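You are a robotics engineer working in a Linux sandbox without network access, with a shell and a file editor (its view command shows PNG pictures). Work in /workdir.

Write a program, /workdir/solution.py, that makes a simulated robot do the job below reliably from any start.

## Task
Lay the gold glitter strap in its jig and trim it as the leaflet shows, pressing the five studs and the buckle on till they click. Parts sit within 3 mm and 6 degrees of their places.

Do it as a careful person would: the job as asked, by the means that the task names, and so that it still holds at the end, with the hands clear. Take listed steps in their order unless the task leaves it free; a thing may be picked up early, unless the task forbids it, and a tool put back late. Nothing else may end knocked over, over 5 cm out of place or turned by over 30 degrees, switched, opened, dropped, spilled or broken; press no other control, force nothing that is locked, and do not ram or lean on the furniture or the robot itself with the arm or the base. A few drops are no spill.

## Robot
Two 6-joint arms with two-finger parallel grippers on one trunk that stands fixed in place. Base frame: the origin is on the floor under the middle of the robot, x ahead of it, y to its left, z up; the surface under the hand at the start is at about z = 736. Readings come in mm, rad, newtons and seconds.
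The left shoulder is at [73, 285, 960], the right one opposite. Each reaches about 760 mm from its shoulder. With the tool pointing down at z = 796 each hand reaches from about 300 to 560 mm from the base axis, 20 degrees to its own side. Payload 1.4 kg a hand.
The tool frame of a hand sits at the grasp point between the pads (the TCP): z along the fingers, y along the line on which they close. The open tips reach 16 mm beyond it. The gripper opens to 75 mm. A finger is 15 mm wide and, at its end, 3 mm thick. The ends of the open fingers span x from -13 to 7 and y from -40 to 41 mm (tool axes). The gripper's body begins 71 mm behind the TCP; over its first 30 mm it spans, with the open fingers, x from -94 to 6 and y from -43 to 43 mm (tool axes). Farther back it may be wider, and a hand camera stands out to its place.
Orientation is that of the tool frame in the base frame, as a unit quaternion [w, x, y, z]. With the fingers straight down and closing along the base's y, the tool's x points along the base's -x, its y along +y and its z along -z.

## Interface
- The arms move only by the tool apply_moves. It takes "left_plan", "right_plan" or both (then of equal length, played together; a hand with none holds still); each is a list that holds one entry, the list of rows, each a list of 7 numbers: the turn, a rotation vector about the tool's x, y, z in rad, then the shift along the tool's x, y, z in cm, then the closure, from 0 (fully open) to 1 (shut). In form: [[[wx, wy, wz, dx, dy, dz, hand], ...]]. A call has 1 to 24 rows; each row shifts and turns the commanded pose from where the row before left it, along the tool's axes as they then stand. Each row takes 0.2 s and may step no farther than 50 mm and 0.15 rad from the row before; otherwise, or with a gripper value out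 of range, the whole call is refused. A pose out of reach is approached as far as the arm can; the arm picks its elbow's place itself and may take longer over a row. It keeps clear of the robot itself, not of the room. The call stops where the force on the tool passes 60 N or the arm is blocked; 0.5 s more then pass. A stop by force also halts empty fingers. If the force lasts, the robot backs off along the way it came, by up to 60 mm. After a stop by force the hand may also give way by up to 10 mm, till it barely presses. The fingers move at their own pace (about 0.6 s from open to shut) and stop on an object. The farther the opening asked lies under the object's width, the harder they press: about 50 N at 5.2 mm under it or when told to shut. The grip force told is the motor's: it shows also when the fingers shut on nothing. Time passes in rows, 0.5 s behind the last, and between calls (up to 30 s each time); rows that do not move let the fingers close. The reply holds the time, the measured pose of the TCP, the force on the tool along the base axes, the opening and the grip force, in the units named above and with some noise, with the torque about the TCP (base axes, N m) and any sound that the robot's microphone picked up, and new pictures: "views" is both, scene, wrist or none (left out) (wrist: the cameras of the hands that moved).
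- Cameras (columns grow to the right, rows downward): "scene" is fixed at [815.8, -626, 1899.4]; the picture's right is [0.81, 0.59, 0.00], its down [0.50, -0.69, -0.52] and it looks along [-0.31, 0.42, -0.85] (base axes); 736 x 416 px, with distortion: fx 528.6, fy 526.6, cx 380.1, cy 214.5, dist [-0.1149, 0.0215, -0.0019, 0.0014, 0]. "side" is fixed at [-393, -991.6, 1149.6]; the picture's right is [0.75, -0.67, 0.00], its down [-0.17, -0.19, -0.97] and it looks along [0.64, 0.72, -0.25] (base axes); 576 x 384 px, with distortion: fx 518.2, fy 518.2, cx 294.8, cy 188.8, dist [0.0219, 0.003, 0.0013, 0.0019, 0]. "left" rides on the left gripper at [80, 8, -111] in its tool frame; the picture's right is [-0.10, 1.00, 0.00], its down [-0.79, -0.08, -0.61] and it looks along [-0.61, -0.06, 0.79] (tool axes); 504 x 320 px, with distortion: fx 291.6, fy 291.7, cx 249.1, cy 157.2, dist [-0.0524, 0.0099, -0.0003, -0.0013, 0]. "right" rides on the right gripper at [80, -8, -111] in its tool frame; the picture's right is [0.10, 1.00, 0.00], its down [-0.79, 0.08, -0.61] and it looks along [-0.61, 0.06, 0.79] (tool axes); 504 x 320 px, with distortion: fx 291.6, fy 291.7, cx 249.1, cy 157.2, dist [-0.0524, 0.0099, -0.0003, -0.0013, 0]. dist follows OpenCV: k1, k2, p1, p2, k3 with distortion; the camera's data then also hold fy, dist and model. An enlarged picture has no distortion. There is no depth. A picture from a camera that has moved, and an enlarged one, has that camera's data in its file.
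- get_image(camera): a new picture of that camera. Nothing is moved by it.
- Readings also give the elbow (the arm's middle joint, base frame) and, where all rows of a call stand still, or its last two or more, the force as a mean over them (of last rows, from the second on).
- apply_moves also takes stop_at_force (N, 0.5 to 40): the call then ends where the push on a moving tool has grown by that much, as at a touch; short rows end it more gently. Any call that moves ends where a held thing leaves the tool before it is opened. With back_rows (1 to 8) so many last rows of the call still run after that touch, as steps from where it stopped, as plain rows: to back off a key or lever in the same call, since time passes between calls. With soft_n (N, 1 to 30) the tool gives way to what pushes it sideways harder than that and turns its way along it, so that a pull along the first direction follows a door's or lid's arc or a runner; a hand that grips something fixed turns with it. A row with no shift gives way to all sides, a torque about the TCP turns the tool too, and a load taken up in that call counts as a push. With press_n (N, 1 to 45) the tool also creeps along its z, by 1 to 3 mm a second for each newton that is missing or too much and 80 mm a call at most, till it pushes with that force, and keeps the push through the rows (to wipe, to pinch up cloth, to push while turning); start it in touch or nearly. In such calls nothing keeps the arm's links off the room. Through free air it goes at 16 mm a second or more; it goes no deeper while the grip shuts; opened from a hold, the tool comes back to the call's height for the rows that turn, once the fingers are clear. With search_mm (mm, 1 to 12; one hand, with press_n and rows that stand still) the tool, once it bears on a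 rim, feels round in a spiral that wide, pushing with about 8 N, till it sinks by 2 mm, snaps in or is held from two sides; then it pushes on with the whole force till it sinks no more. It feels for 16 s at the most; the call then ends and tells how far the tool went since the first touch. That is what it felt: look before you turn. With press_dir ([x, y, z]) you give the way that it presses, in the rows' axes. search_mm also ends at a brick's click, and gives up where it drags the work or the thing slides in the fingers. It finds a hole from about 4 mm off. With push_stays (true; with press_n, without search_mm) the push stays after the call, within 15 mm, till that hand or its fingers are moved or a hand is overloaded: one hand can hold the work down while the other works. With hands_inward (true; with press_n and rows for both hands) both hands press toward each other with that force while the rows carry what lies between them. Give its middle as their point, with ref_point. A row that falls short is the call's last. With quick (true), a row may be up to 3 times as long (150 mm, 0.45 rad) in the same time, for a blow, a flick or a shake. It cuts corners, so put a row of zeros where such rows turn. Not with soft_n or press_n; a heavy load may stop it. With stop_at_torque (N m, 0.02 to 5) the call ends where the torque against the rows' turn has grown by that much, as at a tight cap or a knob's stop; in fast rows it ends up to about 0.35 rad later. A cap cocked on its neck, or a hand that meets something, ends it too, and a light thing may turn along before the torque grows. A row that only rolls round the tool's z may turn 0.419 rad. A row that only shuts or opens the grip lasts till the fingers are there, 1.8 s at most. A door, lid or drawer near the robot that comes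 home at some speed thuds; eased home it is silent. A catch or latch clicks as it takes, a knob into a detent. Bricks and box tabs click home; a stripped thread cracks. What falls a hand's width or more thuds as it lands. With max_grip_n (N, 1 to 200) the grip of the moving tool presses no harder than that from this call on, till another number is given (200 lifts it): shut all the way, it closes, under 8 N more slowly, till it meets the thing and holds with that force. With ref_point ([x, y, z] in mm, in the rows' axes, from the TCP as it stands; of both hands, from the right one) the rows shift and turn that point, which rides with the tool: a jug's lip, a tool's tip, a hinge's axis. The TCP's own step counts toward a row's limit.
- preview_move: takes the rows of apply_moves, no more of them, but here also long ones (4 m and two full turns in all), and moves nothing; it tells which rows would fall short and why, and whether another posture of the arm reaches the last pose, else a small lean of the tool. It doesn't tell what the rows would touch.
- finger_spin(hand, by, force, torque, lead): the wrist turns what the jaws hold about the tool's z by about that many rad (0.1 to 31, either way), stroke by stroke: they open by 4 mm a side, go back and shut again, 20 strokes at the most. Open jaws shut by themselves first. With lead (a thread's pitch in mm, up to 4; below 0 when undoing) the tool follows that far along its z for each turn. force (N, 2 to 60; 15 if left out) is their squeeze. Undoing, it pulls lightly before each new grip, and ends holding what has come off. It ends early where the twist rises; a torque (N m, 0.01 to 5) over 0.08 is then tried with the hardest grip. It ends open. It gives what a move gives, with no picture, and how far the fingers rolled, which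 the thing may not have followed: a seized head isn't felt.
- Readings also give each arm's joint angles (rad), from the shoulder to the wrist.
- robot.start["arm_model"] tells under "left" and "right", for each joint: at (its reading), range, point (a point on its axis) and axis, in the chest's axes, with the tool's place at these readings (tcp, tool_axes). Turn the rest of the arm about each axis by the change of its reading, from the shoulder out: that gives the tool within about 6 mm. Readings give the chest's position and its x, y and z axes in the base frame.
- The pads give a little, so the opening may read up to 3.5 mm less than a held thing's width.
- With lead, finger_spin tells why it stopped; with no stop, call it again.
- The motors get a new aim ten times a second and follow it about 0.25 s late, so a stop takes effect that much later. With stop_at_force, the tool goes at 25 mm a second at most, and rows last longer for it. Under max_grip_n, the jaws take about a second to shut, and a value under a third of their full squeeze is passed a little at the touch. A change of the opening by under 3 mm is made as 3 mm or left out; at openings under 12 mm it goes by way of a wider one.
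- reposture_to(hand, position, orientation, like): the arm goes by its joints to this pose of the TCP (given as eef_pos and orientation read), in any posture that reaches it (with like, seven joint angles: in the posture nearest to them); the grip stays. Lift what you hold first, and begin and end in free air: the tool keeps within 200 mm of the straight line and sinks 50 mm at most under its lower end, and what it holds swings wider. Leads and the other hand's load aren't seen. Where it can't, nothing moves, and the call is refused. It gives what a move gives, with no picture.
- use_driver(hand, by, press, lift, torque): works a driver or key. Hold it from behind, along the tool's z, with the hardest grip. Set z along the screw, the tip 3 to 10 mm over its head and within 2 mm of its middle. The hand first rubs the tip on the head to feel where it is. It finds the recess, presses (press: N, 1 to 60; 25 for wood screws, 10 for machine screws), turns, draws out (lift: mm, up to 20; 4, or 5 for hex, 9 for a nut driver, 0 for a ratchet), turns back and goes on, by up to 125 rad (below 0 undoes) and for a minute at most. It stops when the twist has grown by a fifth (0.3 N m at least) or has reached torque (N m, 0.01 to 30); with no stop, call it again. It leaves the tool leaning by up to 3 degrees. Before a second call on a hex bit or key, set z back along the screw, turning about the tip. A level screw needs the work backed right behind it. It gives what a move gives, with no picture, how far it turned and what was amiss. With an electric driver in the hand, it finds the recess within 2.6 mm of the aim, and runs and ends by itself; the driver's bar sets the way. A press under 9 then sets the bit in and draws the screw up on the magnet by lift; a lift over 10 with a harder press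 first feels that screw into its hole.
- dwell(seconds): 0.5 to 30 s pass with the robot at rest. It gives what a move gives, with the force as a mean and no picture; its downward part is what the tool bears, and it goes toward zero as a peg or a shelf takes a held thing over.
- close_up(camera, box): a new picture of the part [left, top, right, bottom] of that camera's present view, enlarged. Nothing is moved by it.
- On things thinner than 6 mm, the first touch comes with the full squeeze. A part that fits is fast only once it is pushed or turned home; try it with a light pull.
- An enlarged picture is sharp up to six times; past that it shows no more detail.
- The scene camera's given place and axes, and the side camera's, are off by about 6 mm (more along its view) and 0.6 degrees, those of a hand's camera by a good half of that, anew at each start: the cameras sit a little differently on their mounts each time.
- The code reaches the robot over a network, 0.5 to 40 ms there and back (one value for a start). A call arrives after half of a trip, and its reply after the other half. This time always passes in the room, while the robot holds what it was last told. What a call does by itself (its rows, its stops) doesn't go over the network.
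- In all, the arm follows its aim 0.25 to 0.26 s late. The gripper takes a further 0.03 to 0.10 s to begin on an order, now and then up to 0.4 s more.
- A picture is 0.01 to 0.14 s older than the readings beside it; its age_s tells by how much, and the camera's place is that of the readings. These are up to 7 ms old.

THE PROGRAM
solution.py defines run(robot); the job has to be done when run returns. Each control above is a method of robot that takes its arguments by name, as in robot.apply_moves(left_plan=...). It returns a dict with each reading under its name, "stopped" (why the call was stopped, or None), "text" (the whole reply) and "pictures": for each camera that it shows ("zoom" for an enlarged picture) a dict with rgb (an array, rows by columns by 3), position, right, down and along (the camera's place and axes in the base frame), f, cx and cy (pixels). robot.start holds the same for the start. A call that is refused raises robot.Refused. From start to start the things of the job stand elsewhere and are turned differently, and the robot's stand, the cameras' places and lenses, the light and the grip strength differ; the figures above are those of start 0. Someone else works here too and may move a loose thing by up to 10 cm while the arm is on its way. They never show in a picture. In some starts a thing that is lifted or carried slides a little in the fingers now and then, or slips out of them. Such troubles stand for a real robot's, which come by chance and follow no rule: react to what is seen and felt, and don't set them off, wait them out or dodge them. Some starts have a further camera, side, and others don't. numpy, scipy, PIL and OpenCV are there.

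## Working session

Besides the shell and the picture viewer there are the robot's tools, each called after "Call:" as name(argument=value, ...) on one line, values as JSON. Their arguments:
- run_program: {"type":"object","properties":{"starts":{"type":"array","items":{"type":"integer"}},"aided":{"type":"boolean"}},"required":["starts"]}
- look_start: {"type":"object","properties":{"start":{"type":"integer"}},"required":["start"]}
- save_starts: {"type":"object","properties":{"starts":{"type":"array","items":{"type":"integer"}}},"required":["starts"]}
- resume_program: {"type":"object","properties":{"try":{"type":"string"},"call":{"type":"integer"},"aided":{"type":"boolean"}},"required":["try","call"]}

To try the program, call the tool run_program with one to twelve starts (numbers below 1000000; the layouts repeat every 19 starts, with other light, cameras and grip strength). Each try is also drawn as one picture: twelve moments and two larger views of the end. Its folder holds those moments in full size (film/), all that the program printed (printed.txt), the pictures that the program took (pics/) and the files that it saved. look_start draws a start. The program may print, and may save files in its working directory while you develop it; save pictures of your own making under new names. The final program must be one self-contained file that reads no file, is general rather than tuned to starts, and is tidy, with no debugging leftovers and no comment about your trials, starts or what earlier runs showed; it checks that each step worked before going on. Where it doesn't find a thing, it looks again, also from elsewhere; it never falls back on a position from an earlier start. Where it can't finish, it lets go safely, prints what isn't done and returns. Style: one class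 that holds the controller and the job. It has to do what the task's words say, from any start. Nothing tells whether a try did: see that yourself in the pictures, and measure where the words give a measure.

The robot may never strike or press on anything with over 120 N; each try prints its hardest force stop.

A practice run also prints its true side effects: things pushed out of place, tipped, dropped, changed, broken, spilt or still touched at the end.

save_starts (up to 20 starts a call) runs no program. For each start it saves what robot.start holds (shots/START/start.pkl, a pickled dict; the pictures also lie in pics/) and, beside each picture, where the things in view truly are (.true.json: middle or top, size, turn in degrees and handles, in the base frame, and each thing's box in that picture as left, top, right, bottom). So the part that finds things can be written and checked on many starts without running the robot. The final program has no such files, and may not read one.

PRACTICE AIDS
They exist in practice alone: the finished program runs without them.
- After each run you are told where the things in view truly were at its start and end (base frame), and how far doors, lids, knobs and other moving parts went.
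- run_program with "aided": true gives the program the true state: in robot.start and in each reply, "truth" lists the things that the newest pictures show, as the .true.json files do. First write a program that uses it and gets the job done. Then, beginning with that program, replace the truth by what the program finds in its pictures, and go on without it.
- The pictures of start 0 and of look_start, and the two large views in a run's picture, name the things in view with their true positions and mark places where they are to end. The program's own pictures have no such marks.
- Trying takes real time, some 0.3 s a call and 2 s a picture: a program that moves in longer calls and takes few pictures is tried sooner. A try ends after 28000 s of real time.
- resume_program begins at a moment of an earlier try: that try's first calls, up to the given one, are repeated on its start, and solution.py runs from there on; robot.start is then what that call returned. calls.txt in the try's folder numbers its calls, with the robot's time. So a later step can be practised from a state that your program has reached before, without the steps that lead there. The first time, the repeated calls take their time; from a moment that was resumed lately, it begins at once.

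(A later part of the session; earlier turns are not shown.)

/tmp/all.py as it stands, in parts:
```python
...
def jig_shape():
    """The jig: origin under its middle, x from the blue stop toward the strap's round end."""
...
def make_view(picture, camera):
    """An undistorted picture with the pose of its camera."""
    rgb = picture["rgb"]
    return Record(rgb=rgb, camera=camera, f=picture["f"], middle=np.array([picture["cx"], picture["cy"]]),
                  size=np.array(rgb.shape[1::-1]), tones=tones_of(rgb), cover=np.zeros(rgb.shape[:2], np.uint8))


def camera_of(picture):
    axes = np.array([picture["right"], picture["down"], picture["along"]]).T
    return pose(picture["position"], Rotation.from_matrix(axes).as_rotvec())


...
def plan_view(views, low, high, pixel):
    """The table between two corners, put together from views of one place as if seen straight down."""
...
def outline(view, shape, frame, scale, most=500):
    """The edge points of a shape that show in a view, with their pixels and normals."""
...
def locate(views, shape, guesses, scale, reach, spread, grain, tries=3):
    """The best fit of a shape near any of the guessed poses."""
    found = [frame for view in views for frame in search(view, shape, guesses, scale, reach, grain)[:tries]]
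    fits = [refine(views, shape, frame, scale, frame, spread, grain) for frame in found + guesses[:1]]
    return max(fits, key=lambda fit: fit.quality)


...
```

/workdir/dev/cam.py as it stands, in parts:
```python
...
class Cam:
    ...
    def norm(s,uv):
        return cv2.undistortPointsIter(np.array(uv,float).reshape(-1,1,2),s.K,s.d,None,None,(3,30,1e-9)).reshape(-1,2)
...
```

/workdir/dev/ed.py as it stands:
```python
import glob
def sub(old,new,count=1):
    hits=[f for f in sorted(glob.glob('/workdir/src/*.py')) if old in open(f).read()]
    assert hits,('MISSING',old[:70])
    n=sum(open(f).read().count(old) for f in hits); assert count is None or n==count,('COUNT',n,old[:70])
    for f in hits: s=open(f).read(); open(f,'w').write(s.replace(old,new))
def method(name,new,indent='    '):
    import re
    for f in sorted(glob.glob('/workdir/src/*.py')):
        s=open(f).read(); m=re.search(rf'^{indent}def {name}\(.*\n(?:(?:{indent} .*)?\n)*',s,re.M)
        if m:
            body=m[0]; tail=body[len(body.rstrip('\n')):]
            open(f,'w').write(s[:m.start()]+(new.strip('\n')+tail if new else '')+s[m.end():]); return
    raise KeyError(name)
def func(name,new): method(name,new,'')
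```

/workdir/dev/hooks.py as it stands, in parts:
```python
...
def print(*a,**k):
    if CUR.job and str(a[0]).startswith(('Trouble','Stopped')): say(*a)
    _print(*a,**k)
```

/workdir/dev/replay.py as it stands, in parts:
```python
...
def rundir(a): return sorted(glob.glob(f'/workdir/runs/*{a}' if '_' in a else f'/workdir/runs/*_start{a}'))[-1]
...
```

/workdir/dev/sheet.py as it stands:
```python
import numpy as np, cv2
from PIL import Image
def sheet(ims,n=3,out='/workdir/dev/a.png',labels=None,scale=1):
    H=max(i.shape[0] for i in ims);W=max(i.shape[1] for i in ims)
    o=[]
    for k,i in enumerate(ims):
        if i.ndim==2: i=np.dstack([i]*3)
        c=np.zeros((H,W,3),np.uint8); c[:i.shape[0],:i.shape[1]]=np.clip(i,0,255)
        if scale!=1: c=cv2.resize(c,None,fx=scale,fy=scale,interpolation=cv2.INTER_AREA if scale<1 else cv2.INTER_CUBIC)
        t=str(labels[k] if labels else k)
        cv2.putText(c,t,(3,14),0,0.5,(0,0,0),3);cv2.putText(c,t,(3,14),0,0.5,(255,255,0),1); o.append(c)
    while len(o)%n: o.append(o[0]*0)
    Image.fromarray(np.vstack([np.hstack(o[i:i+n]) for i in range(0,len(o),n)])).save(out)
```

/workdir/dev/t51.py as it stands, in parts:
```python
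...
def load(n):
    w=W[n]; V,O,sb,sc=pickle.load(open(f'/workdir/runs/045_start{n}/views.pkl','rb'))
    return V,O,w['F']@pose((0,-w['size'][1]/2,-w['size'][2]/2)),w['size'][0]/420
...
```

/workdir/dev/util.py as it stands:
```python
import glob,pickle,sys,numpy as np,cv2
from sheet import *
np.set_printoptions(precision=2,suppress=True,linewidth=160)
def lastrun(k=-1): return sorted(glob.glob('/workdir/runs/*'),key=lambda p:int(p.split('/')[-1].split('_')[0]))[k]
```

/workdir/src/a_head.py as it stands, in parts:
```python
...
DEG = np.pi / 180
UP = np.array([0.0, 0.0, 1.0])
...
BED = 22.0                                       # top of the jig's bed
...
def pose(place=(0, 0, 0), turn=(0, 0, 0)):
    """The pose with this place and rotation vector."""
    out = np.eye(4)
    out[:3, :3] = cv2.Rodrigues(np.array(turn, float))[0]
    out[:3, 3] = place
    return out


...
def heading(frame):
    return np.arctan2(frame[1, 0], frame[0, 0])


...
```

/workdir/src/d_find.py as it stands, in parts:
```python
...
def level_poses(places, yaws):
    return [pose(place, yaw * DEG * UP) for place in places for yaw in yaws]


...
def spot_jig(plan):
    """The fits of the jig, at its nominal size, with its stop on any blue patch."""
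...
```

Call:
run_program(starts=[102,103,104,105,106,107,108,109,110,111,112,113], aided=true)

```text
start 102: the program ran to its end; ended at 836 s after 597 calls; force stops 0; side effects: none; picture: runs/049_start102/film.png
truly, at the start (base frame, mm): glitter strap middle [451.0, 226.0, 752.0], turned -14.0 degrees; large petal ring middle [538.0, -11.0, 743.0], turned 109.0 degrees; small petal ring middle [322.0, -171.0, 743.0], turned -24.0 degrees; yellow bead stud middle [293.0, -107.0, 745.0], turned 155.0 degrees; teal jewel stud middle [365.0, -33.0, 745.0], turned 67.0 degrees; teal jewel stud middle [398.0, 59.0, 745.0], turned -58.0 degrees; red jewel stud middle [317.0, -308.0, 745.0], turned 34.0 degrees; red jewel stud middle [303.0, 49.0, 745.0], turned -58.0 degrees; trim buckle middle [399.0, -259.0, 743.0], turned -11.0 degrees; strap leaflet middle [723.0, 69.0, 881.0], turned -97.0 degrees
truly, at the end (base frame, mm): glitter strap middle [459.0, 47.0, 773.0], turned -95.0 degrees; large petal ring middle [457.0, 33.0, 769.0], turned 85.0 degrees; small petal ring middle [458.0, 33.0, 776.0], turned -125.0 degrees; yellow bead stud middle [458.0, 33.0, 786.0], turned 156.0 degrees; teal jewel stud middle [454.0, -5.0, 771.0], turned 69.0 degrees; teal jewel stud middle [461.0, 71.0, 771.0], turned 77.0 degrees; red jewel stud middle [452.0, -27.0, 771.0], turned 45.0 degrees; red jewel stud middle [463.0, 94.0, 771.0], turned 100.0 degrees; trim buckle middle [466.0, 130.0, 769.0], turned -95.0 degrees
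Done: the strap lies in its jig with all its trims on.
[0l p1 [1r p1 [2r p3 [3l p1 snap F22 [4l p1 snap F30 [5r p1 snap F27 [6l p1 snap F34 [7r p1 snap F34 [8r [8l p1 snap F36 BACK yaws [0.0, 0.0, 0.0] leaf err [-1.  4.] moved 0.0 | real 750 cpu 97

start 103: the program ran to its end; ended at 767 s after 542 calls; force stops 0; side effects: none; picture: runs/049_start103/film.png
truly, at the start (base frame, mm): glitter strap middle [391.0, 173.0, 768.0], turned -60.0 degrees; large petal ring middle [229.0, -218.0, 752.0], turned -103.0 degrees; small petal ring middle [233.0, -139.0, 752.0], turned 78.0 degrees; yellow bead stud middle [250.0, -51.0, 754.0], turned -96.0 degrees; teal jewel stud middle [257.0, -354.0, 754.0], turned 145.0 degrees; teal jewel stud middle [410.0, -139.0, 754.0], turned -151.0 degrees; red jewel stud middle [284.0, -223.0, 754.0], turned -122.0 degrees; red jewel stud middle [427.0, -97.0, 754.0], turned 15.0 degrees; trim buckle middle [341.0, -239.0, 752.0], turned -79.0 degrees; strap leaflet middle [614.0, -28.0, 887.0], turned -99.0 degrees
truly, at the end (base frame, mm): glitter strap middle [359.0, -25.0, 783.0], turned -96.0 degrees; large petal ring middle [358.0, -38.0, 778.0], turned 83.0 degrees; small petal ring middle [358.0, -38.0, 786.0], turned -7.0 degrees; yellow bead stud middle [358.0, -39.0, 797.0], turned -17.0 degrees; teal jewel stud middle [362.0, 1.0, 781.0], turned 143.0 degrees; teal jewel stud middle [353.0, -78.0, 781.0], turned 59.0 degrees; red jewel stud middle [351.0, -102.0, 781.0], turned 118.0 degrees; red jewel stud middle [365.0, 24.0, 781.0], turned -1.0 degrees; trim buckle middle [369.0, 62.0, 779.0], turned -96.0 degrees
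Done: the strap lies in its jig with all its trims on.
[0l p1 [1r p2 [2r p2 [3l p1 snap F19 [4r [4r p1 snap F21 [5r p1 snap F26 [6r p1 snap F28 [7r p1 snap F21 [8r p1 snap F29 BACK yaws [-1.0, -1.0, 0.0] leaf err [-3.  1.] moved 0.0 | real 725 cpu 97

start 104: the program ran to its end; ended at 950 s after 673 calls; force stops 0; side effects: none; picture: runs/049_start104/film.png
truly, at the start (base frame, mm): glitter strap middle [356.0, 207.0, 757.0], turned 91.0 degrees; large petal ring middle [397.0, -76.0, 744.0], turned 38.0 degrees; small petal ring middle [495.0, -156.0, 744.0], turned 29.0 degrees; yellow bead stud middle [289.0, 159.0, 746.0], turned -141.0 degrees; teal jewel stud middle [323.0, -181.0, 746.0], turned -60.0 degrees; teal jewel stud middle [499.0, 303.0, 746.0], turned 113.0 degrees; red jewel stud middle [551.0, -71.0, 746.0], turned 142.0 degrees; red jewel stud middle [486.0, -105.0, 746.0], turned -174.0 degrees; trim buckle middle [390.0, 87.0, 744.0], turned 70.0 degrees; strap leaflet middle [664.0, 272.0, 878.0], turned -79.0 degrees
truly, at the end (base frame, mm): glitter strap middle [447.0, 196.0, 775.0], turned -83.0 degrees; large petal ring middle [449.0, 183.0, 770.0], turned 98.0 degrees; small petal ring middle [448.0, 183.0, 778.0], turned -113.0 degrees; yellow bead stud middle [448.0, 183.0, 789.0], turned -13.0 degrees; teal jewel stud middle [453.0, 144.0, 773.0], turned 140.0 degrees; teal jewel stud middle [443.0, 221.0, 773.0], turned 82.0 degrees; red jewel stud middle [440.0, 245.0, 773.0], turned 150.0 degrees; red jewel stud middle [456.0, 121.0, 773.0], turned -69.0 degrees; trim buckle middle [436.0, 282.0, 770.0], turned 98.0 degrees
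Done: the strap lies in its jig with all its trims on.
[0l p1 [1l p1 [2r [2l p3 [3l p1 snap F33 [4l p1 snap F33 [5l p2 snap F28 [6r [6l p3 snap F27 [7r [7l p1 snap F22 [8l p4 snap F34 BACK yaws [1.0, 0.0, 1.0] leaf err [-1.  4.] moved 0.0 | real 846 cpu 103

start 105: the program ran to its end; ended at 738 s after 531 calls; force stops 0; side effects: none; picture: runs/049_start105/film.png
truly, at the start (base frame, mm): glitter strap middle [322.0, 225.0, 768.0], turned -142.0 degrees; large petal ring middle [278.0, -56.0, 747.0], turned 115.0 degrees; small petal ring middle [251.0, -165.0, 747.0], turned -94.0 degrees; yellow bead stud middle [370.0, -302.0, 749.0], turned 40.0 degrees; teal jewel stud middle [460.0, -111.0, 749.0], turned 155.0 degrees; teal jewel stud middle [559.0, -287.0, 749.0], turned -100.0 degrees; red jewel stud middle [362.0, -209.0, 749.0], turned 143.0 degrees; red jewel stud middle [444.0, -157.0, 749.0], turned 158.0 degrees; trim buckle middle [277.0, 182.0, 747.0], turned -44.0 degrees; strap leaflet middle [616.0, 57.0, 882.0], turned -92.0 degrees
truly, at the end (base frame, mm): glitter strap middle [379.0, 32.0, 779.0], turned -84.0 degrees; large petal ring middle [380.0, 17.0, 774.0], turned -144.0 degrees; small petal ring middle [380.0, 18.0, 783.0], turned -177.0 degrees; yellow bead stud middle [380.0, 18.0, 794.0], turned 81.0 degrees; teal jewel stud middle [385.0, -23.0, 777.0], turned 35.0 degrees; teal jewel stud middle [376.0, 58.0, 777.0], turned 130.0 degrees; red jewel stud middle [374.0, 83.0, 777.0], turned -7.0 degrees; red jewel stud middle [387.0, -48.0, 777.0], turned 157.0 degrees; trim buckle middle [370.0, 122.0, 775.0], turned -85.0 degrees
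Done: the strap lies in its jig with all its trims on.
[0l p1 FIND [1l p1 [2r p1 [3r p1 snap F20 [4r p2 snap F9 [5r p1 snap F18 [6r p1 snap F9 [7r p1 snap F21 [8l p1 snap F32 BACK yaws [0.0, -3.0, -1.0] leaf err [4. 3.] moved 0.0 | real 700 cpu 98

start 106: the program ran to its end; ended at 769 s after 558 calls; force stops 0; side effects: none; picture: runs/049_start106/film.png
truly, at the start (base frame, mm): glitter strap middle [270.0, 237.0, 770.0], turned 136.0 degrees; large petal ring middle [455.0, 119.0, 748.0], turned -151.0 degrees; small petal ring middle [307.0, -295.0, 748.0], turned 176.0 degrees; yellow bead stud middle [438.0, -170.0, 750.0], turned 165.0 degrees; teal jewel stud middle [327.0, 21.0, 750.0], turned 133.0 degrees; teal jewel stud middle [507.0, -55.0, 750.0], turned -87.0 degrees; red jewel stud middle [282.0, -75.0, 750.0], turned 148.0 degrees; red jewel stud middle [340.0, -165.0, 750.0], turned -134.0 degrees; trim buckle middle [456.0, -57.0, 748.0], turned 144.0 degrees; strap leaflet middle [652.0, -49.0, 886.0], turned -88.0 degrees
truly, at the end (base frame, mm): glitter strap middle [387.0, -23.0, 780.0], turned -88.0 degrees; large petal ring middle [388.0, -37.0, 775.0], turned -148.0 degrees; small petal ring middle [388.0, -37.0, 783.0], turned 122.0 degrees; yellow bead stud middle [387.0, -37.0, 794.0], turned 54.0 degrees; teal jewel stud middle [388.0, -77.0, 777.0], turned -81.0 degrees; teal jewel stud middle [386.0, 3.0, 777.0], turned 110.0 degrees; red jewel stud middle [385.0, 27.0, 777.0], turned -43.0 degrees; red jewel stud middle [389.0, -101.0, 777.0], turned 126.0 degrees; trim buckle middle [384.0, 65.0, 775.0], turned 92.0 degrees
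Done: the strap lies in its jig with all its trims on.
[0l p3 [1l p1 [2r p1 [3r p3 snap F29 [4r p3 snap F34 [5r p3 snap F38 [6l p2 snap F21 [7r p1 snap F36 [8r p1 snap F32 BACK yaws [0.0, 0.0, 0.0] leaf err [-2.  6.] moved 0.0 | real 741 cpu 101

start 107: the program ran to its end; ended at 950 s after 674 calls; force stops 0; side effects: none; picture: runs/049_start107/film.png
truly, at the start (base frame, mm): glitter strap middle [423.0, -14.0, 744.0], turned -67.0 degrees; large petal ring middle [577.0, 30.0, 734.0], turned -129.0 degrees; small petal ring middle [554.0, -155.0, 734.0], turned 150.0 degrees; yellow bead stud middle [594.0, -62.0, 737.0], turned -154.0 degrees; teal jewel stud middle [332.0, -14.0, 737.0], turned -127.0 degrees; teal jewel stud middle [337.0, -61.0, 737.0], turned 126.0 degrees; red jewel stud middle [434.0, 124.0, 737.0], turned 138.0 degrees; red jewel stud middle [449.0, 4.0, 737.0], turned -43.0 degrees; trim buckle middle [552.0, 175.0, 734.0], turned 83.0 degrees; strap leaflet middle [739.0, 208.0, 858.0], turned -83.0 degrees
truly, at the end (base frame, mm): glitter strap middle [489.0, 89.0, 765.0], turned -79.0 degrees; large petal ring middle [492.0, 75.0, 760.0], turned 160.0 degrees; small petal ring middle [491.0, 76.0, 768.0], turned 70.0 degrees; yellow bead stud middle [492.0, 76.0, 778.0], turned -160.0 degrees; teal jewel stud middle [485.0, 113.0, 762.0], turned 94.0 degrees; teal jewel stud middle [499.0, 39.0, 762.0], turned -153.0 degrees; red jewel stud middle [503.0, 16.0, 762.0], turned 77.0 degrees; red jewel stud middle [480.0, 135.0, 762.0], turned 139.0 degrees; trim buckle middle [474.0, 171.0, 760.0], turned -80.0 degrees
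Done: the strap lies in its jig with all its trims on.
[0l p1 [1l [1l p1 [2r [2l FIND [2l p1 [3r [3l p1 snap F28 [4l p1 snap F22 [5l p3 snap F29 [6l p3 snap F29 [7l p1 snap F28 [8l p2 snap F21 BACK yaws [-1.0, -1.0, -1.0] leaf err [-3. -1.] moved 0.0 | real 854 cpu 109

start 108: the program ran to its end; ended at 743 s after 539 calls; force stops 0; side effects: none; picture: runs/049_start108/film.png
truly, at the start (base frame, mm): glitter strap middle [443.0, 235.0, 771.0], turned -175.0 degrees; large petal ring middle [341.0, -155.0, 747.0], turned 98.0 degrees; small petal ring middle [337.0, -286.0, 747.0], turned 90.0 degrees; yellow bead stud middle [316.0, -13.0, 749.0], turned 118.0 degrees; teal jewel stud middle [385.0, -331.0, 749.0], turned 16.0 degrees; teal jewel stud middle [453.0, -139.0, 749.0], turned 102.0 degrees; red jewel stud middle [451.0, -37.0, 749.0], turned 99.0 degrees; red jewel stud middle [515.0, -414.0, 749.0], turned -123.0 degrees; trim buckle middle [350.0, -222.0, 747.0], turned 5.0 degrees; strap leaflet middle [640.0, -57.0, 873.0], turned -94.0 degrees
truly, at the end (base frame, mm): glitter strap middle [390.0, -40.0, 777.0], turned -86.0 degrees; large petal ring middle [391.0, -53.0, 772.0], turned 155.0 degrees; small petal ring middle [391.0, -53.0, 780.0], turned 63.0 degrees; yellow bead stud middle [391.0, -54.0, 790.0], turned -22.0 degrees; teal jewel stud middle [389.0, -16.0, 775.0], turned -163.0 degrees; teal jewel stud middle [394.0, -91.0, 775.0], turned 61.0 degrees; red jewel stud middle [396.0, -113.0, 775.0], turned 89.0 degrees; red jewel stud middle [387.0, 6.0, 775.0], turned -91.0 degrees; trim buckle middle [384.0, 41.0, 772.0], turned 94.0 degrees
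Done: the strap lies in its jig with all its trims on.
[0l p1 [1r p1 [2r p3 [3r p1 snap F22 [4r p5 snap F22 [5r p1 snap F22 [6r p1 snap F21 [7r p3 snap F12 [8r p4 snap F34 BACK yaws [1.0, -1.0, 0.0] leaf err [1. 5.] moved 0.0 | real 749 cpu 98

start 109: the program ran to its end; ended at 1149 s after 759 calls; force stops 0; side effects: none; picture: runs/049_start109/film.png
truly, at the start (base frame, mm): glitter strap middle [501.0, 341.0, 743.0], turned 29.0 degrees; large petal ring middle [356.0, -321.0, 734.0], turned -18.0 degrees; small petal ring middle [361.0, -237.0, 734.0], turned -68.0 degrees; yellow bead stud middle [554.0, -97.0, 736.0], turned -49.0 degrees; teal jewel stud middle [589.0, -99.0, 736.0], turned 113.0 degrees; teal jewel stud middle [468.0, -211.0, 736.0], turned 132.0 degrees; red jewel stud middle [404.0, 150.0, 736.0], turned -162.0 degrees; red jewel stud middle [587.0, -194.0, 736.0], turned -104.0 degrees; trim buckle middle [342.0, -159.0, 734.0], turned 124.0 degrees
truly, at the end (base frame, mm): glitter strap middle [505.0, 8.0, 763.0], turned -96.0 degrees; large petal ring middle [503.0, -6.0, 759.0], turned -156.0 degrees; small petal ring middle [503.0, -6.0, 766.0], turned -129.0 degrees; yellow bead stud middle [504.0, -6.0, 776.0], turned 179.0 degrees; teal jewel stud middle [500.0, -42.0, 761.0], turned 133.0 degrees; teal jewel stud middle [508.0, 31.0, 761.0], turned 23.0 degrees; red jewel stud middle [497.0, -65.0, 761.0], turned 54.0 degrees; red jewel stud middle [511.0, 53.0, 761.0], turned 77.0 degrees; trim buckle middle [514.0, 88.0, 759.0], turned -96.0 degrees
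Done: the strap lies in its jig with all its trims on.
[0l [0l p1 [1r [1r p1 [2r [2r p1 [3r p1 snap F21 [4r [4l p1 snap F32 [5r p1 snap F33 [6r [6l p1 snap F28 [7r [7l [7r p3 snap F42 [8r [8r [8l p2 snap F37 BACK yaws [0.0, -3.0, 0.0] leaf err [1. 3.] moved 0.0 | real 959 cpu 110

start 110: the program crashed; ended at 56 s after 25 calls; force stops 0; side effects: none; picture: runs/049_start110/film.png
truly, at the start (base frame, mm): glitter strap middle [309.0, 80.0, 761.0], turned -40.0 degrees; large petal ring middle [545.0, -160.0, 740.0], turned -138.0 degrees; small petal ring middle [382.0, -157.0, 740.0], turned 126.0 degrees; yellow bead stud middle [315.0, 57.0, 743.0], turned -46.0 degrees; teal jewel stud middle [480.0, -125.0, 743.0], turned -148.0 degrees; teal jewel stud middle [475.0, -207.0, 743.0], turned 4.0 degrees; red jewel stud middle [570.0, -63.0, 743.0], turned 126.0 degrees; red jewel stud middle [454.0, -252.0, 743.0], turned 16.0 degrees; trim buckle middle [479.0, 124.0, 740.0], turned -147.0 degrees; strap leaflet middle [561.0, 283.0, 860.0], turned -54.0 degrees
truly, at the end (base frame, mm): glitter strap middle [309.0, 80.0, 761.0], turned -40.0 degrees; large petal ring middle [545.0, -160.0, 740.0], turned -138.0 degrees; small petal ring middle [382.0, -157.0, 740.0], turned 126.0 degrees; yellow bead stud middle [315.0, 57.0, 743.0], turned -46.0 degrees; teal jewel stud middle [480.0, -125.0, 743.0], turned -148.0 degrees; teal jewel stud middle [475.0, -207.0, 743.0], turned 4.0 degrees; red jewel stud middle [570.0, -63.0, 743.0], turned 126.0 degrees; red jewel stud middle [454.0, -252.0, 743.0], turned 16.0 degrees; trim buckle middle [479.0, 124.0, 740.0], turned -147.0 degrees
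Stopped: the jig is nowhere to be seen. Not done: strap, large white ring, small pink ring, yellow stud, first teal stud, second teal stud, first red stud, second red stud, buckle
Traceback (most recent call last):
  File "solution.py", line 1631, in run
    pickle.dump((tap.start,tap.log),open('log.pkl','wb')); job.finish()
                                                           ~~~~~~~~~~^^
  File "<string>", line 20, in finish
  File "<string>", line 18, in verdict
IndexError: list index out of range

start 111: the program ran to its end; ended at 802 s after 572 calls; force stops 0; side effects: none; picture: runs/049_start111/film.png
truly, at the start (base frame, mm): glitter strap middle [543.0, 146.0, 767.0], turned 99.0 degrees; large petal ring middle [475.0, -358.0, 742.0], turned -74.0 degrees; small petal ring middle [287.0, -412.0, 742.0], turned -136.0 degrees; yellow bead stud middle [332.0, -39.0, 744.0], turned 19.0 degrees; teal jewel stud middle [391.0, -104.0, 744.0], turned -36.0 degrees; teal jewel stud middle [424.0, -173.0, 744.0], turned 132.0 degrees; red jewel stud middle [552.0, -418.0, 744.0], turned -19.0 degrees; red jewel stud middle [587.0, -334.0, 744.0], turned -15.0 degrees; trim buckle middle [333.0, -272.0, 742.0], turned -171.0 degrees
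truly, at the end (base frame, mm): glitter strap middle [476.0, -85.0, 771.0], turned -93.0 degrees; large petal ring middle [475.0, -97.0, 767.0], turned 86.0 degrees; small petal ring middle [475.0, -97.0, 774.0], turned 58.0 degrees; yellow bead stud middle [475.0, -98.0, 784.0], turned 12.0 degrees; teal jewel stud middle [477.0, -61.0, 769.0], turned -53.0 degrees; teal jewel stud middle [473.0, -135.0, 769.0], turned -106.0 degrees; red jewel stud middle [472.0, -157.0, 769.0], turned 172.0 degrees; red jewel stud middle [478.0, -39.0, 769.0], turned 95.0 degrees; trim buckle middle [480.0, -3.0, 767.0], turned 87.0 degrees
Done: the strap lies in its jig with all its trims on.
[0l [0r p1 [1r p4 [2r p2 [3r p1 snap F20 [4r p1 snap F27 [5r p3 snap F27 [6r p1 snap F29 [7r p1 snap F23 [8r p1 snap F21 BACK yaws [-1.0, 1.0, 0.0] leaf err [-1.  2.] moved 0.0 | real 740 cpu 100

start 112: the program ran to its end; ended at 1044 s after 709 calls; force stops 0; side effects: none; picture: runs/049_start112/film.png
truly, at the start (base frame, mm): glitter strap middle [461.0, 294.0, 762.0], turned -172.0 degrees; large petal ring middle [494.0, -121.0, 740.0], turned -167.0 degrees; small petal ring middle [548.0, 139.0, 740.0], turned -8.0 degrees; yellow bead stud middle [641.0, -123.0, 743.0], turned 166.0 degrees; teal jewel stud middle [369.0, 51.0, 743.0], turned -159.0 degrees; teal jewel stud middle [494.0, -236.0, 743.0], turned -157.0 degrees; red jewel stud middle [543.0, 8.0, 743.0], turned 48.0 degrees; red jewel stud middle [396.0, -181.0, 743.0], turned -119.0 degrees; trim buckle middle [612.0, -76.0, 740.0], turned -103.0 degrees; strap leaflet middle [726.0, 191.0, 879.0], turned -88.0 degrees
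truly, at the end (base frame, mm): glitter strap middle [477.0, 92.0, 772.0], turned -90.0 degrees; large petal ring middle [478.0, 78.0, 767.0], turned 30.0 degrees; small petal ring middle [477.0, 78.0, 775.0], turned 2.0 degrees; yellow bead stud middle [477.0, 78.0, 786.0], turned 43.0 degrees; teal jewel stud middle [477.0, 118.0, 770.0], turned -148.0 degrees; teal jewel stud middle [477.0, 38.0, 770.0], turned -129.0 degrees; red jewel stud middle [477.0, 14.0, 770.0], turned -34.0 degrees; red jewel stud middle [477.0, 143.0, 770.0], turned 73.0 degrees; trim buckle middle [476.0, 181.0, 767.0], turned -90.0 degrees
Trouble with the large white ring: the large white ring isn't under the fingers
Done: the strap lies in its jig with all its trims on.
[0l p1 [1r BACK [1r [1r [1l p1 [2l p2 [3r [3l snap p1 F6 [4l p1 snap F22 [5r [5l p1 snap F10 [6r [6l p1 snap F21 [7l snap p1 F4 [8r [8l p1 snap F29 BACK yaws [0.0, 2.0, 0.0] leaf err [-0.  1.] moved 0.0 | real 860 cpu 111

start 113: the program crashed; ended at 58 s after 26 calls; force stops 0; side effects: none; picture: runs/049_start113/film.png
truly, at the start (base frame, mm): glitter strap middle [291.0, 285.0, 747.0], turned -49.0 degrees; large petal ring middle [479.0, -38.0, 734.0], turned -147.0 degrees; small petal ring middle [495.0, -215.0, 734.0], turned -95.0 degrees; yellow bead stud middle [382.0, -105.0, 737.0], turned 54.0 degrees; teal jewel stud middle [345.0, -9.0, 737.0], turned -26.0 degrees; teal jewel stud middle [308.0, -280.0, 737.0], turned -106.0 degrees; red jewel stud middle [266.0, -15.0, 737.0], turned 22.0 degrees; red jewel stud middle [282.0, -53.0, 737.0], turned -170.0 degrees; trim buckle middle [251.0, 108.0, 734.0], turned -136.0 degrees; strap leaflet middle [601.0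, 132.0, 870.0], turned -78.0 degrees
truly, at the end (base frame, mm): glitter strap middle [291.0, 285.0, 747.0], turned -49.0 degrees; large petal ring middle [479.0, -38.0, 734.0], turned -147.0 degrees; small petal ring middle [495.0, -215.0, 734.0], turned -95.0 degrees; yellow bead stud middle [382.0, -105.0, 737.0], turned 54.0 degrees; teal jewel stud middle [345.0, -9.0, 737.0], turned -26.0 degrees; teal jewel stud middle [308.0, -280.0, 737.0], turned -106.0 degrees; red jewel stud middle [266.0, -15.0, 737.0], turned 22.0 degrees; red jewel stud middle [282.0, -53.0, 737.0], turned -170.0 degrees; trim buckle middle [251.0, 108.0, 734.0], turned -136.0 degrees
Stopped: the jig is nowhere to be seen. Not done: strap, large white ring, small pink ring, yellow stud, first teal stud, second teal stud, first red stud, second red stud, buckle
Traceback (most recent call last):
  File "solution.py", line 1631, in run
    pickle.dump((tap.start,tap.log),open('log.pkl','wb')); job.finish()
                                                           ~~~~~~~~~~^^
  File "<string>", line 20, in finish
  File "<string>", line 18, in verdict
IndexError: list index out of range
```

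```bash
cd /workdir/dev; cat > t61.py <<'EOF'
from replay import *
ims=[];lab=[]
for r in ('049_start110','049_start113'):
    d=rundir(r); s,L=pickle.load(open(d+'/log.pkl','rb'))
    P=sorted(glob.glob(d+'/pics/*_zoom.png'),key=lambda p:int(os.path.basename(p).split('_')[0]))
    I=[(i+1,l[1]['camera']) for i,l in enumerate(L) if 'zoom' in l[2]['pictures']]
    print(s['pictures']['scene']['position'],I)
    for k in (0,-2,-1): ims.append(cv2.resize(np.array(Image.open(P[k]).convert('RGB')),(504,320))); lab.append(r+str(I[k]))
sheet(ims,3,labels=lab)
EOF
python3 t61.py
```

```text
[ 459.4 -159.6 1745.3] [(5, 'scene'), (6, 'scene'), (7, 'scene'), (8, 'scene'), (9, 'scene'), (10, 'scene'), (11, 'scene'), (12, 'scene'), (13, 'scene'), (16, 'left'), (21, 'right')]
[-279.9  436.8 1460. ] [(5, 'scene'), (6, 'scene'), (7, 'scene'), (8, 'scene'), (9, 'scene'), (10, 'scene'), (11, 'scene'), (12, 'scene'), (13, 'scene'), (17, 'left'), (22, 'right')]
```

View /workdir/dev/a.png

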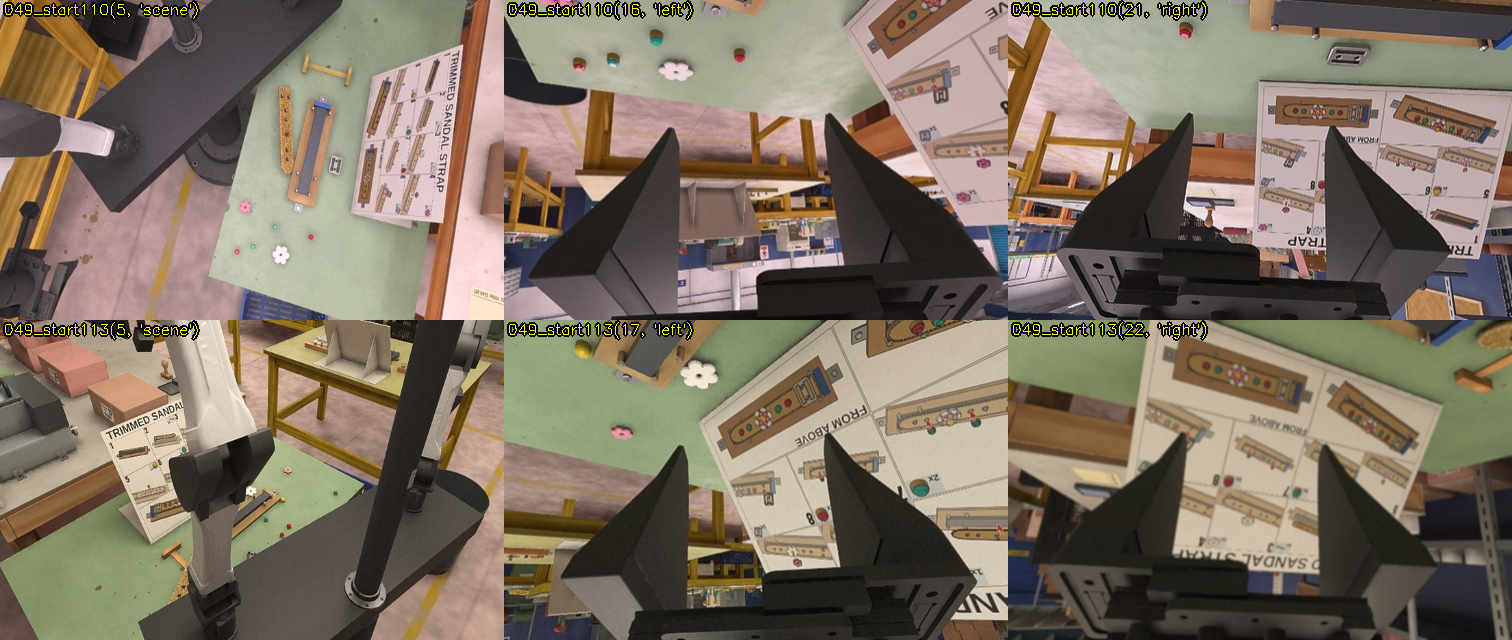

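```bash
cd /workdir/dev && ls ../runs | sed 's/_start.*//' | sort | uniq -c | tr '\n' ' '; df -h /workdir | tail -1; nproc; cat util.py | head -30; cat > t62.py <<'EOF'
# first overview of every run + true jig pose -> firsts.pkl
from replay import *
import json
N={}; exec(''.join(open(f).read() for f in sorted(glob.glob('/workdir/src/*.py'))),N)
J=pickle.load(open('jigs2.pkl','rb'))
def first(d):
    s,L=pickle.load(open(d+'/log.pkl','rb'))
    P=sorted(glob.glob(d+'/pics/*_zoom.png'),key=lambda p:int(os.path.basename(p).split('_')[0]))
    Z=[l for l in L if 'zoom' in l[2]['pictures']]; out=[]
    for l,p in zip(Z,P):
        if l[1]['camera']!='scene' or (out and l[1]['box']==Z[0][1]['box']): break
        out.append({**l[2]['pictures']['zoom'],'file':p})
    return out
F={}
for d in sorted(glob.glob('/workdir/runs/04[2-9]_*')):
    if '045' in d: continue
    try: F[int(d.split('start')[1])]=first(d)
    except Exception as e: print(d,e)
pickle.dump(F,open('firsts.pkl','wb')); print(len(F))
rows=[]
for k,pics in F.items():
    V=[N['make_view']({**p,'rgb':np.array(Image.open(p['file']).convert('RGB'))},N['pose'](-739*N['UP'])@N['camera_of'](p)) for p in pics]
    plan=N['plan_view'](V,(150,-450),(750,500),1.5)
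    jig,sc=J[k%19]; jig=jig.copy(); jig[2,3]=0
    def t(pts):
        c=N['sample'](plan.rgb,N['project'](plan,N['apply'](jig,pts))[None])[0].astype(float); l=np.log(c+30); return c,np.c_[l.mean(1),l[:,0]-l[:,1],l[:,1]-l[:,2]]
    g=np.array([(x,y,0) for x in range(-100,350,10) for y in range(-120,100,10) if abs(y)>60 or x>170])
    tab=np.median(t(g)[1],0)
    c,s=t(np.array([(x,y,26) for x in range(-150,-95,2) for y in range(-40,40,2)])*sc); b=np.argsort(s[:,1]+s[:,2])[:25]
    rows.append([k,*tab,*(np.median(s[b],0)-tab),*np.median(c[b],0)])
R=np.array(rows); np.set_printoptions(precision=2,suppress=True,linewidth=160)
print(R.min(0),R.mean(0),R.max(0),R.std(0),sep='\n'); print(R[np.isin(R[:,0],(110,113))]); print(np.sort(R[:,9]/R[:,7])[:8],np.sort(R[:,4]+R[:,5])[-8:])
EOF
python3 t62.py
```

```text
      1 002       1 004       1 005       5 006       3 007       1 008       1 009       1 010      10 011       9 012       1 013       1 014       1 015       1 016       1 017       1 018       1 019       1 020       1 021       1 022       4 023       1 024       8 025       1 026       8 027       8 028       2 029       8 030       4 031       1 032       1 033       1 034       1 035       1 036       1 037       4 038       4 039       1 040       1 041      12 042      12 043      12 044      12 045      12 046      12 047      12 048      12 049 /dev/vda        252G   14G   68G  17% /
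2
import glob,pickle,sys,numpy as np,cv2
from sheet import *
np.set_printoptions(precision=2,suppress=True,linewidth=160)
def lastrun(k=-1): return sorted(glob.glob('/workdir/runs/*'),key=lambda p:int(p.split('/')[-1].split('_')[0]))[k]
79
[ 1.    5.07 -0.14  0.03 -0.94 -0.4  -0.61 30.   49.   81.  ]
[ 73.19   5.33  -0.05   0.14  -0.32  -0.21  -0.48  84.39 118.61 177.95]
[113.     5.61   0.04   0.28  -0.07   0.15  -0.17 168.   176.   252.  ]
[24.62  0.11  0.05  0.05  0.18  0.08  0.08 19.41 23.63 34.57]
[[110.     5.36  -0.02   0.11  -0.32  -0.19  -0.51  87.   116.   189.  ]
 [113.     5.16  -0.07   0.25  -0.38   0.15  -0.18  99.    90.    81.  ]]
[0.82 1.04 1.25 1.64 1.75 1.82 1.83 1.85] [-0.31 -0.27 -0.27 -0.26 -0.25 -0.24 -0.23 -0.16]
```

```bash
cd /workdir/dev && cat > jl.py <<'EOF'
from replay import *
N={}; exec(''.join(open(f).read() for f in sorted(glob.glob('/workdir/src/*.py'))),N)
globals().update({k:v for k,v in N.items() if not k.startswith('__')})
J=pickle.load(open('jigs2.pkl','rb')); F=pickle.load(open('firsts.pkl','rb'))
def views(k): return [make_view({**p,'rgb':np.array(Image.open(p['file']).convert('RGB'))},pose(-739*UP)@camera_of(p)) for p in F[k]]
EOF
cat > t63.py <<'EOF'
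from jl import *
import time
for k in map(int,sys.argv[1:]) if sys.argv[1:] else F:
    t=time.time(); plan=plan_view(views(k),(150,-450),(750,500),1.5)
    fits=sorted(spot_jig(plan),key=lambda f:-f.quality); jig=J[k%19][0]
    ok=lambda f: norm(f.frame[:2,3]-jig[:2,3])<120 and abs(heading(inv(jig)@f.frame))<.15
    print(k,len(fits),'%.2f/%.2f'%(max([f.quality for f in fits if ok(f)]+[0]),max([f.quality for f in fits if not ok(f)]+[0])),'%.0fs'%(time.time()-t),end=' | ',flush=True)
if sys.argv[1:]:
    ims=[]
    for f in fits[:3]:
        im=plan.rgb.copy(); print(f.frame[:3,3],heading(f.frame)*57.3)
        for p in outline(plan,jig_shape(),f.frame,1,3000).pixels.round().astype(int): im[p[1],p[0]]=(255,0,255)
        ims.append(cv2.resize(im,None,fx=1.4,fy=1.4))
    sheet(ims or [plan.rgb],3)
EOF
python3 t63.py; echo; python3 t63.py 110
```

```text
39 1 0.53/0.00 1s | 40 2 0.59/0.24 1s | 41 3 0.41/0.25 2s | 42 3 0.56/0.17 2s | 43 3 0.51/0.19 2s | 44 3 0.41/0.17 2s | 45 1 0.42/0.00 1s | 46 3 0.40/0.18 2s | 47 3 0.57/0.19 2s | 48 4 0.46/0.17 2s | 49 3 0.43/0.17 2s | 50 3 0.50/0.18 2s | 1 4 0.55/0.22 2s | 35 3 0.52/0.17 2s | 38 1 0.45/0.00 1s | 51 1 0.51/0.00 1s | 52 4 0.57/0.20 2s | 53 3 0.57/0.13 2s | 54 2 0.52/0.23 1s | 55 3 0.49/0.16 2s | 56 2 0.57/0.07 1s | 57 2 0.57/0.17 1s | 8 3 0.48/0.14 2s | 58 4 0.56/0.28 2s | 59 2 0.46/0.23 1s | 60 4 0.45/0.25 2s | 61 3 0.53/0.15 2s | 62 3 0.46/0.21 2s | 63 1 0.59/0.00 1s | 64 1 0.44/0.00 1s | 65 1 0.52/0.00 1s | 66 1 0.49/0.00 1s | 67 1 0.51/0.00 1s | 68 1 0.43/0.00 1s | 69 3 0.51/0.27 2s | 70 2 0.52/0.21 1s | 71 1 0.55/0.00 1s | 72 3 0.56/0.18 2s | 73 3 0.41/0.16 2s | 74 3 0.44/0.15 2s | 75 3 0.52/0.15 2s | 76 2 0.51/0.17 1s | 77 2 0.50/0.32 1s | 78 1 0.55/0.00 1s | 79 3 0.46/0.17 2s | 80 1 0.53/0.00 1s | 81 3 0.45/0.13 2s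 | 82 2 0.54/0.18 1s | 83 3 0.45/0.17 2s | 84 4 0.38/0.19 2s | 85 3 0.47/0.17 2s | 86 1 0.47/0.00 1s | 87 3 0.44/0.21 2s | 88 2 0.51/0.24 1s | 89 1 0.50/0.00 1s | 90 2 0.55/0.31 1s | 91 3 0.43/0.16 2s | 92 2 0.52/0.18 1s | 100 3 0.47/0.20 2s | 101 3 0.54/0.15 2s | 93 3 0.47/0.15 2s | 94 4 0.47/0.19 2s | 95 6 0.56/0.20 3s | 96 2 0.51/0.21 1s | 97 1 0.52/0.00 1s | 98 1 0.55/0.00 1s | 99 1 0.47/0.00 1s | 102 3 0.58/0.16 2s | 103 1 0.49/0.00 1s | 104 1 0.50/0.00 1s | 105 4 0.49/0.19 2s | 106 3 0.58/0.20 2s | 107 2 0.51/0.13 1s | 108 3 0.39/0.21 2s | 109 1 0.21/0.00 1s | 110 2 0.28/0.15 1s | 111 2 0.48/0.17 1s | 112 4 0.50/0.19 2s | 113 2 0.00/0.17 1s | 
110 2 0.28/0.15 1s | [399.5   90.65  36.35] -56.65852632237462
[444.91 495.82  52.35] 78.8293520064836
```

View /workdir/dev/a.png

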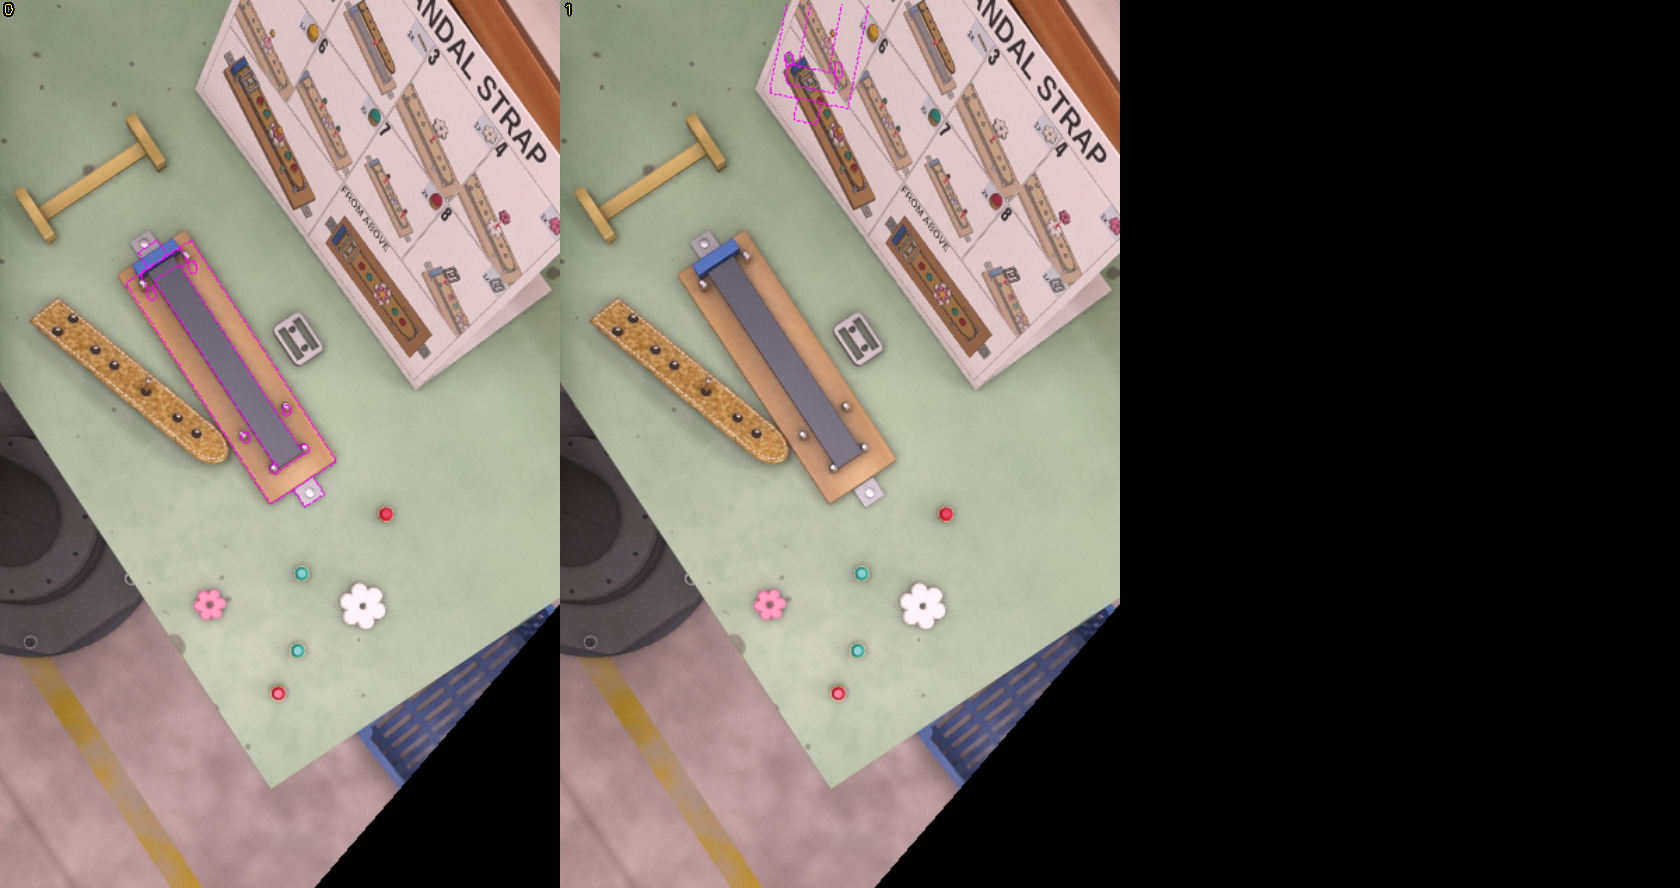

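```bash
cd /workdir/dev && grep -n "def spot_jig" -A16 ../src/d_find.py && python3 - <<'EOF'
import pickle
s,L=pickle.load(open('/workdir/runs/049_start109/log.pkl','rb'))
print([(i+1,l[1].get('camera')) for i,l in enumerate(L[:30]) if l[0]=='close_up'], s['pictures']['scene']['position'])
EOF
head -3 ../runs/049_start109/trace.txt | cut -c1-120
```

```text
54:def spot_jig(plan):
55-    """The fits of the jig, at its nominal size, with its stop on any blue patch."""
56-    red, green, blue = plan.rgb.astype(float).transpose(2, 0, 1)
57-    eye, shape, fits = plan.camera[:3, 3], jig_shape(), []
58-    for pixel in peaks((blue > 1.5 * red) & (blue > 1.15 * green) & (blue > 50), 6, 400):
59-        stop = on_level(plan, pixel, BED)
60-        ring = sample(plan.rgb, project(plan, stop + circle(50, -12, count=72))[None])[0].astype(float)
61-        if (ring[:, 0] > 1.25 * ring[:, 2]).mean() < 0.06 or (ring[:, 1] > ring[:, 2]).mean() < 0.6:
62-            continue  # neither the wooden plate nor the table lies round it
63-        guesses = level_poses([eye + (stop - eye) * depth for depth in (1, 0.95, 1.05)], range(0, 360, 2))
64-        fits.append(locate([plan], shape, [guess @ pose((122, 0, -BED)) for guess in guesses], 1, 10,
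65-                           (40, 40, 40, 0.002, 0.002, 0.1), 2, 4))
66-    return fits
67-
68-
69-def spot_leaflet(views):
70-    """The solids of the leaflet that stands on the table behind the jig."""
[(4, 'scene'), (5, 'scene'), (6, 'scene'), (7, 'scene'), (8, 'scene'), (9, 'scene'), (10, 'scene'), (11, 'scene'), (14, 'left'), (20, 'right'), (23, 'scene'), (24, 'scene'), (25, 'scene'), (26, 'scene'), (27, 'scene'), (28, 'scene'), (29, 'scene'), (30, 'scene')] [ 540.  -652.1 1421.9]
67 CAL right scale 0.9321 off [-1.7 0.3 0. -0.1 -0.8 1.3] mount [-1.8 0.6 2.2 -0.2 -0.1 0. ] 37:0.64 41:0.57 45:0.62 49:
112 CAL left scale 0.9324 off [-0.3 0.2 0.4 2.9 -0.2 1.9] mount [-3.5 -1.1 2.4 -0.1 -0.4 -0.2] 80:0.61 85:0.54 89:0.57 9
125 JIG 0.93 leaf [107. 221. 123.] 246 missing []
```

```bash
cd /workdir/dev && python3 - <<'EOF'
from ed import *
sub("""        guesses = level_poses([eye + (stop - eye) * depth for depth in (1, 0.95, 1.05)], range(0, 360, 2))
        fits.append(locate([plan], shape, [guess @ pose((122, 0, -BED)) for guess in guesses], 1, 10,
                           (40, 40, 40, 0.002, 0.002, 0.1), 2, 4))
    return fits
""","""        yaws = np.arange(0, 360, 2)
        for depths in ((1, 0.94, 1.06), np.linspace(0.88, 1.12, 17)):
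            guesses = level_poses([eye + (stop - eye) * depth for depth in depths], yaws)
            fits.append(locate([plan], shape, [guess @ pose((122, 0, -BED)) for guess in guesses], 1, 18,
                               (40, 40, 40, 0.002, 0.002, 0.1), 2, 4))
            yaws = heading(fits[-1].frame) / DEG + np.arange(-3, 4)
    return fits
""")
EOF
python3 t63.py > /tmp/o.txt; python3 - <<'EOF'
import re,numpy as np
R=np.array([[float(x) for x in m] for m in re.findall(r'(\d+) (\d+) ([\d.]+)/([\d.]+) (\d+)s',open('/tmp/o.txt').read())])
print(len(R)); print(R[np.argsort(R[:,2])[:7]].tolist()); print(R[np.argsort(-R[:,3])[:7]].tolist()); print(R[:,4].max())
EOF
```

```text
79
[[113.0, 4.0, 0.0, 0.19, 2.0], [84.0, 8.0, 0.38, 0.34, 3.0], [108.0, 6.0, 0.39, 0.19, 2.0], [46.0, 6.0, 0.4, 0.22, 3.0], [73.0, 6.0, 0.41, 0.18, 2.0], [44.0, 6.0, 0.41, 0.16, 3.0], [41.0, 6.0, 0.42, 0.26, 3.0]]
[[84.0, 8.0, 0.38, 0.34, 3.0], [90.0, 4.0, 0.55, 0.31, 2.0], [1.0, 8.0, 0.55, 0.29, 4.0], [112.0, 8.0, 0.5, 0.28, 3.0], [95.0, 12.0, 0.56, 0.27, 5.0], [74.0, 6.0, 0.42, 0.27, 3.0], [58.0, 8.0, 0.57, 0.27, 3.0]]
5.0
```

```bash
cd /workdir/dev && cat > t64.py <<'EOF'
from jl import *
ims=[]
for k in (84,90,1,112,95,74,58,77,109,110):
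    plan=plan_view(views(k),(150,-450),(750,500),1.5); e=plan.camera[2,3]
    fits=sorted(spot_jig(plan),key=lambda f:-f.quality); jig=J[k%19][0]
    ok=lambda f: norm(f.frame[:2,3]-jig[:2,3])<120 and abs(heading(inv(jig)@f.frame))<.15
    print(k,*[f'| {ok(f)} q {f.quality:.2f} share {f.share:.2f} scale {e/(e-f.frame[2,3]):.3f} at {f.frame[:2,3].round()} {heading(f.frame)*57.3:.0f}' for f in [fits[0]]+[f for f in fits if not ok(f)][:1]],J[k%19][1])
EOF
python3 t64.py
```

```text
84 | True q 0.38 share 1.00 scale 0.999 at [352. -32.] -97 | False q 0.34 share 0.10 scale 1.031 at [ 333. -565.] -97 0.9869565217391304
90 | True q 0.55 share 1.00 scale 0.922 at [455. -18.] -97 | False q 0.31 share 0.15 scale 0.943 at [ 548. -600.] -95 0.9260869565217391
1 | True q 0.55 share 1.00 scale 1.073 at [512. 214.] -99 | False q 0.29 share 0.38 scale 1.042 at [726. 186.] 81 1.0260869565217392
112 | True q 0.50 share 1.00 scale 1.004 at [482.  89.] -91 | False q 0.28 share 0.43 scale 0.899 at [840. 166.] 1 1.0043478260869565
95 | True q 0.56 share 1.00 scale 1.058 at [478. -64.] -98 | False q 0.27 share 1.00 scale 0.951 at [ 679. -104.] -97 1.0565217391304347
74 | True q 0.42 share 1.00 scale 0.998 at [465.  98.] -90 | False q 0.27 share 0.48 scale 0.888 at [821. 182.] 2 1.0043478260869565
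58 | True q 0.57 share 1.00 scale 1.032 at [508. 215.] -100 | False q 0.27 share 0.30 scale 1.076 at [726. 233.] 60 1.0260869565217392
77 | True q 0.50 share 1.00 scale 1.039 at [523. 204.] -100 | False q 0.25 share 0.25 scale 1.135 at [715. -14.] -69 1.0260869565217392
109 | True q 0.52 share 1.00 scale 0.890 at [498.  58.] -96 0.9260869565217391
110 | True q 0.49 share 1.00 scale 1.082 at [398.  85.] -57 | False q 0.24 share 0.69 scale 1.127 at [535. 382.] 26 1.0782608695652174
```

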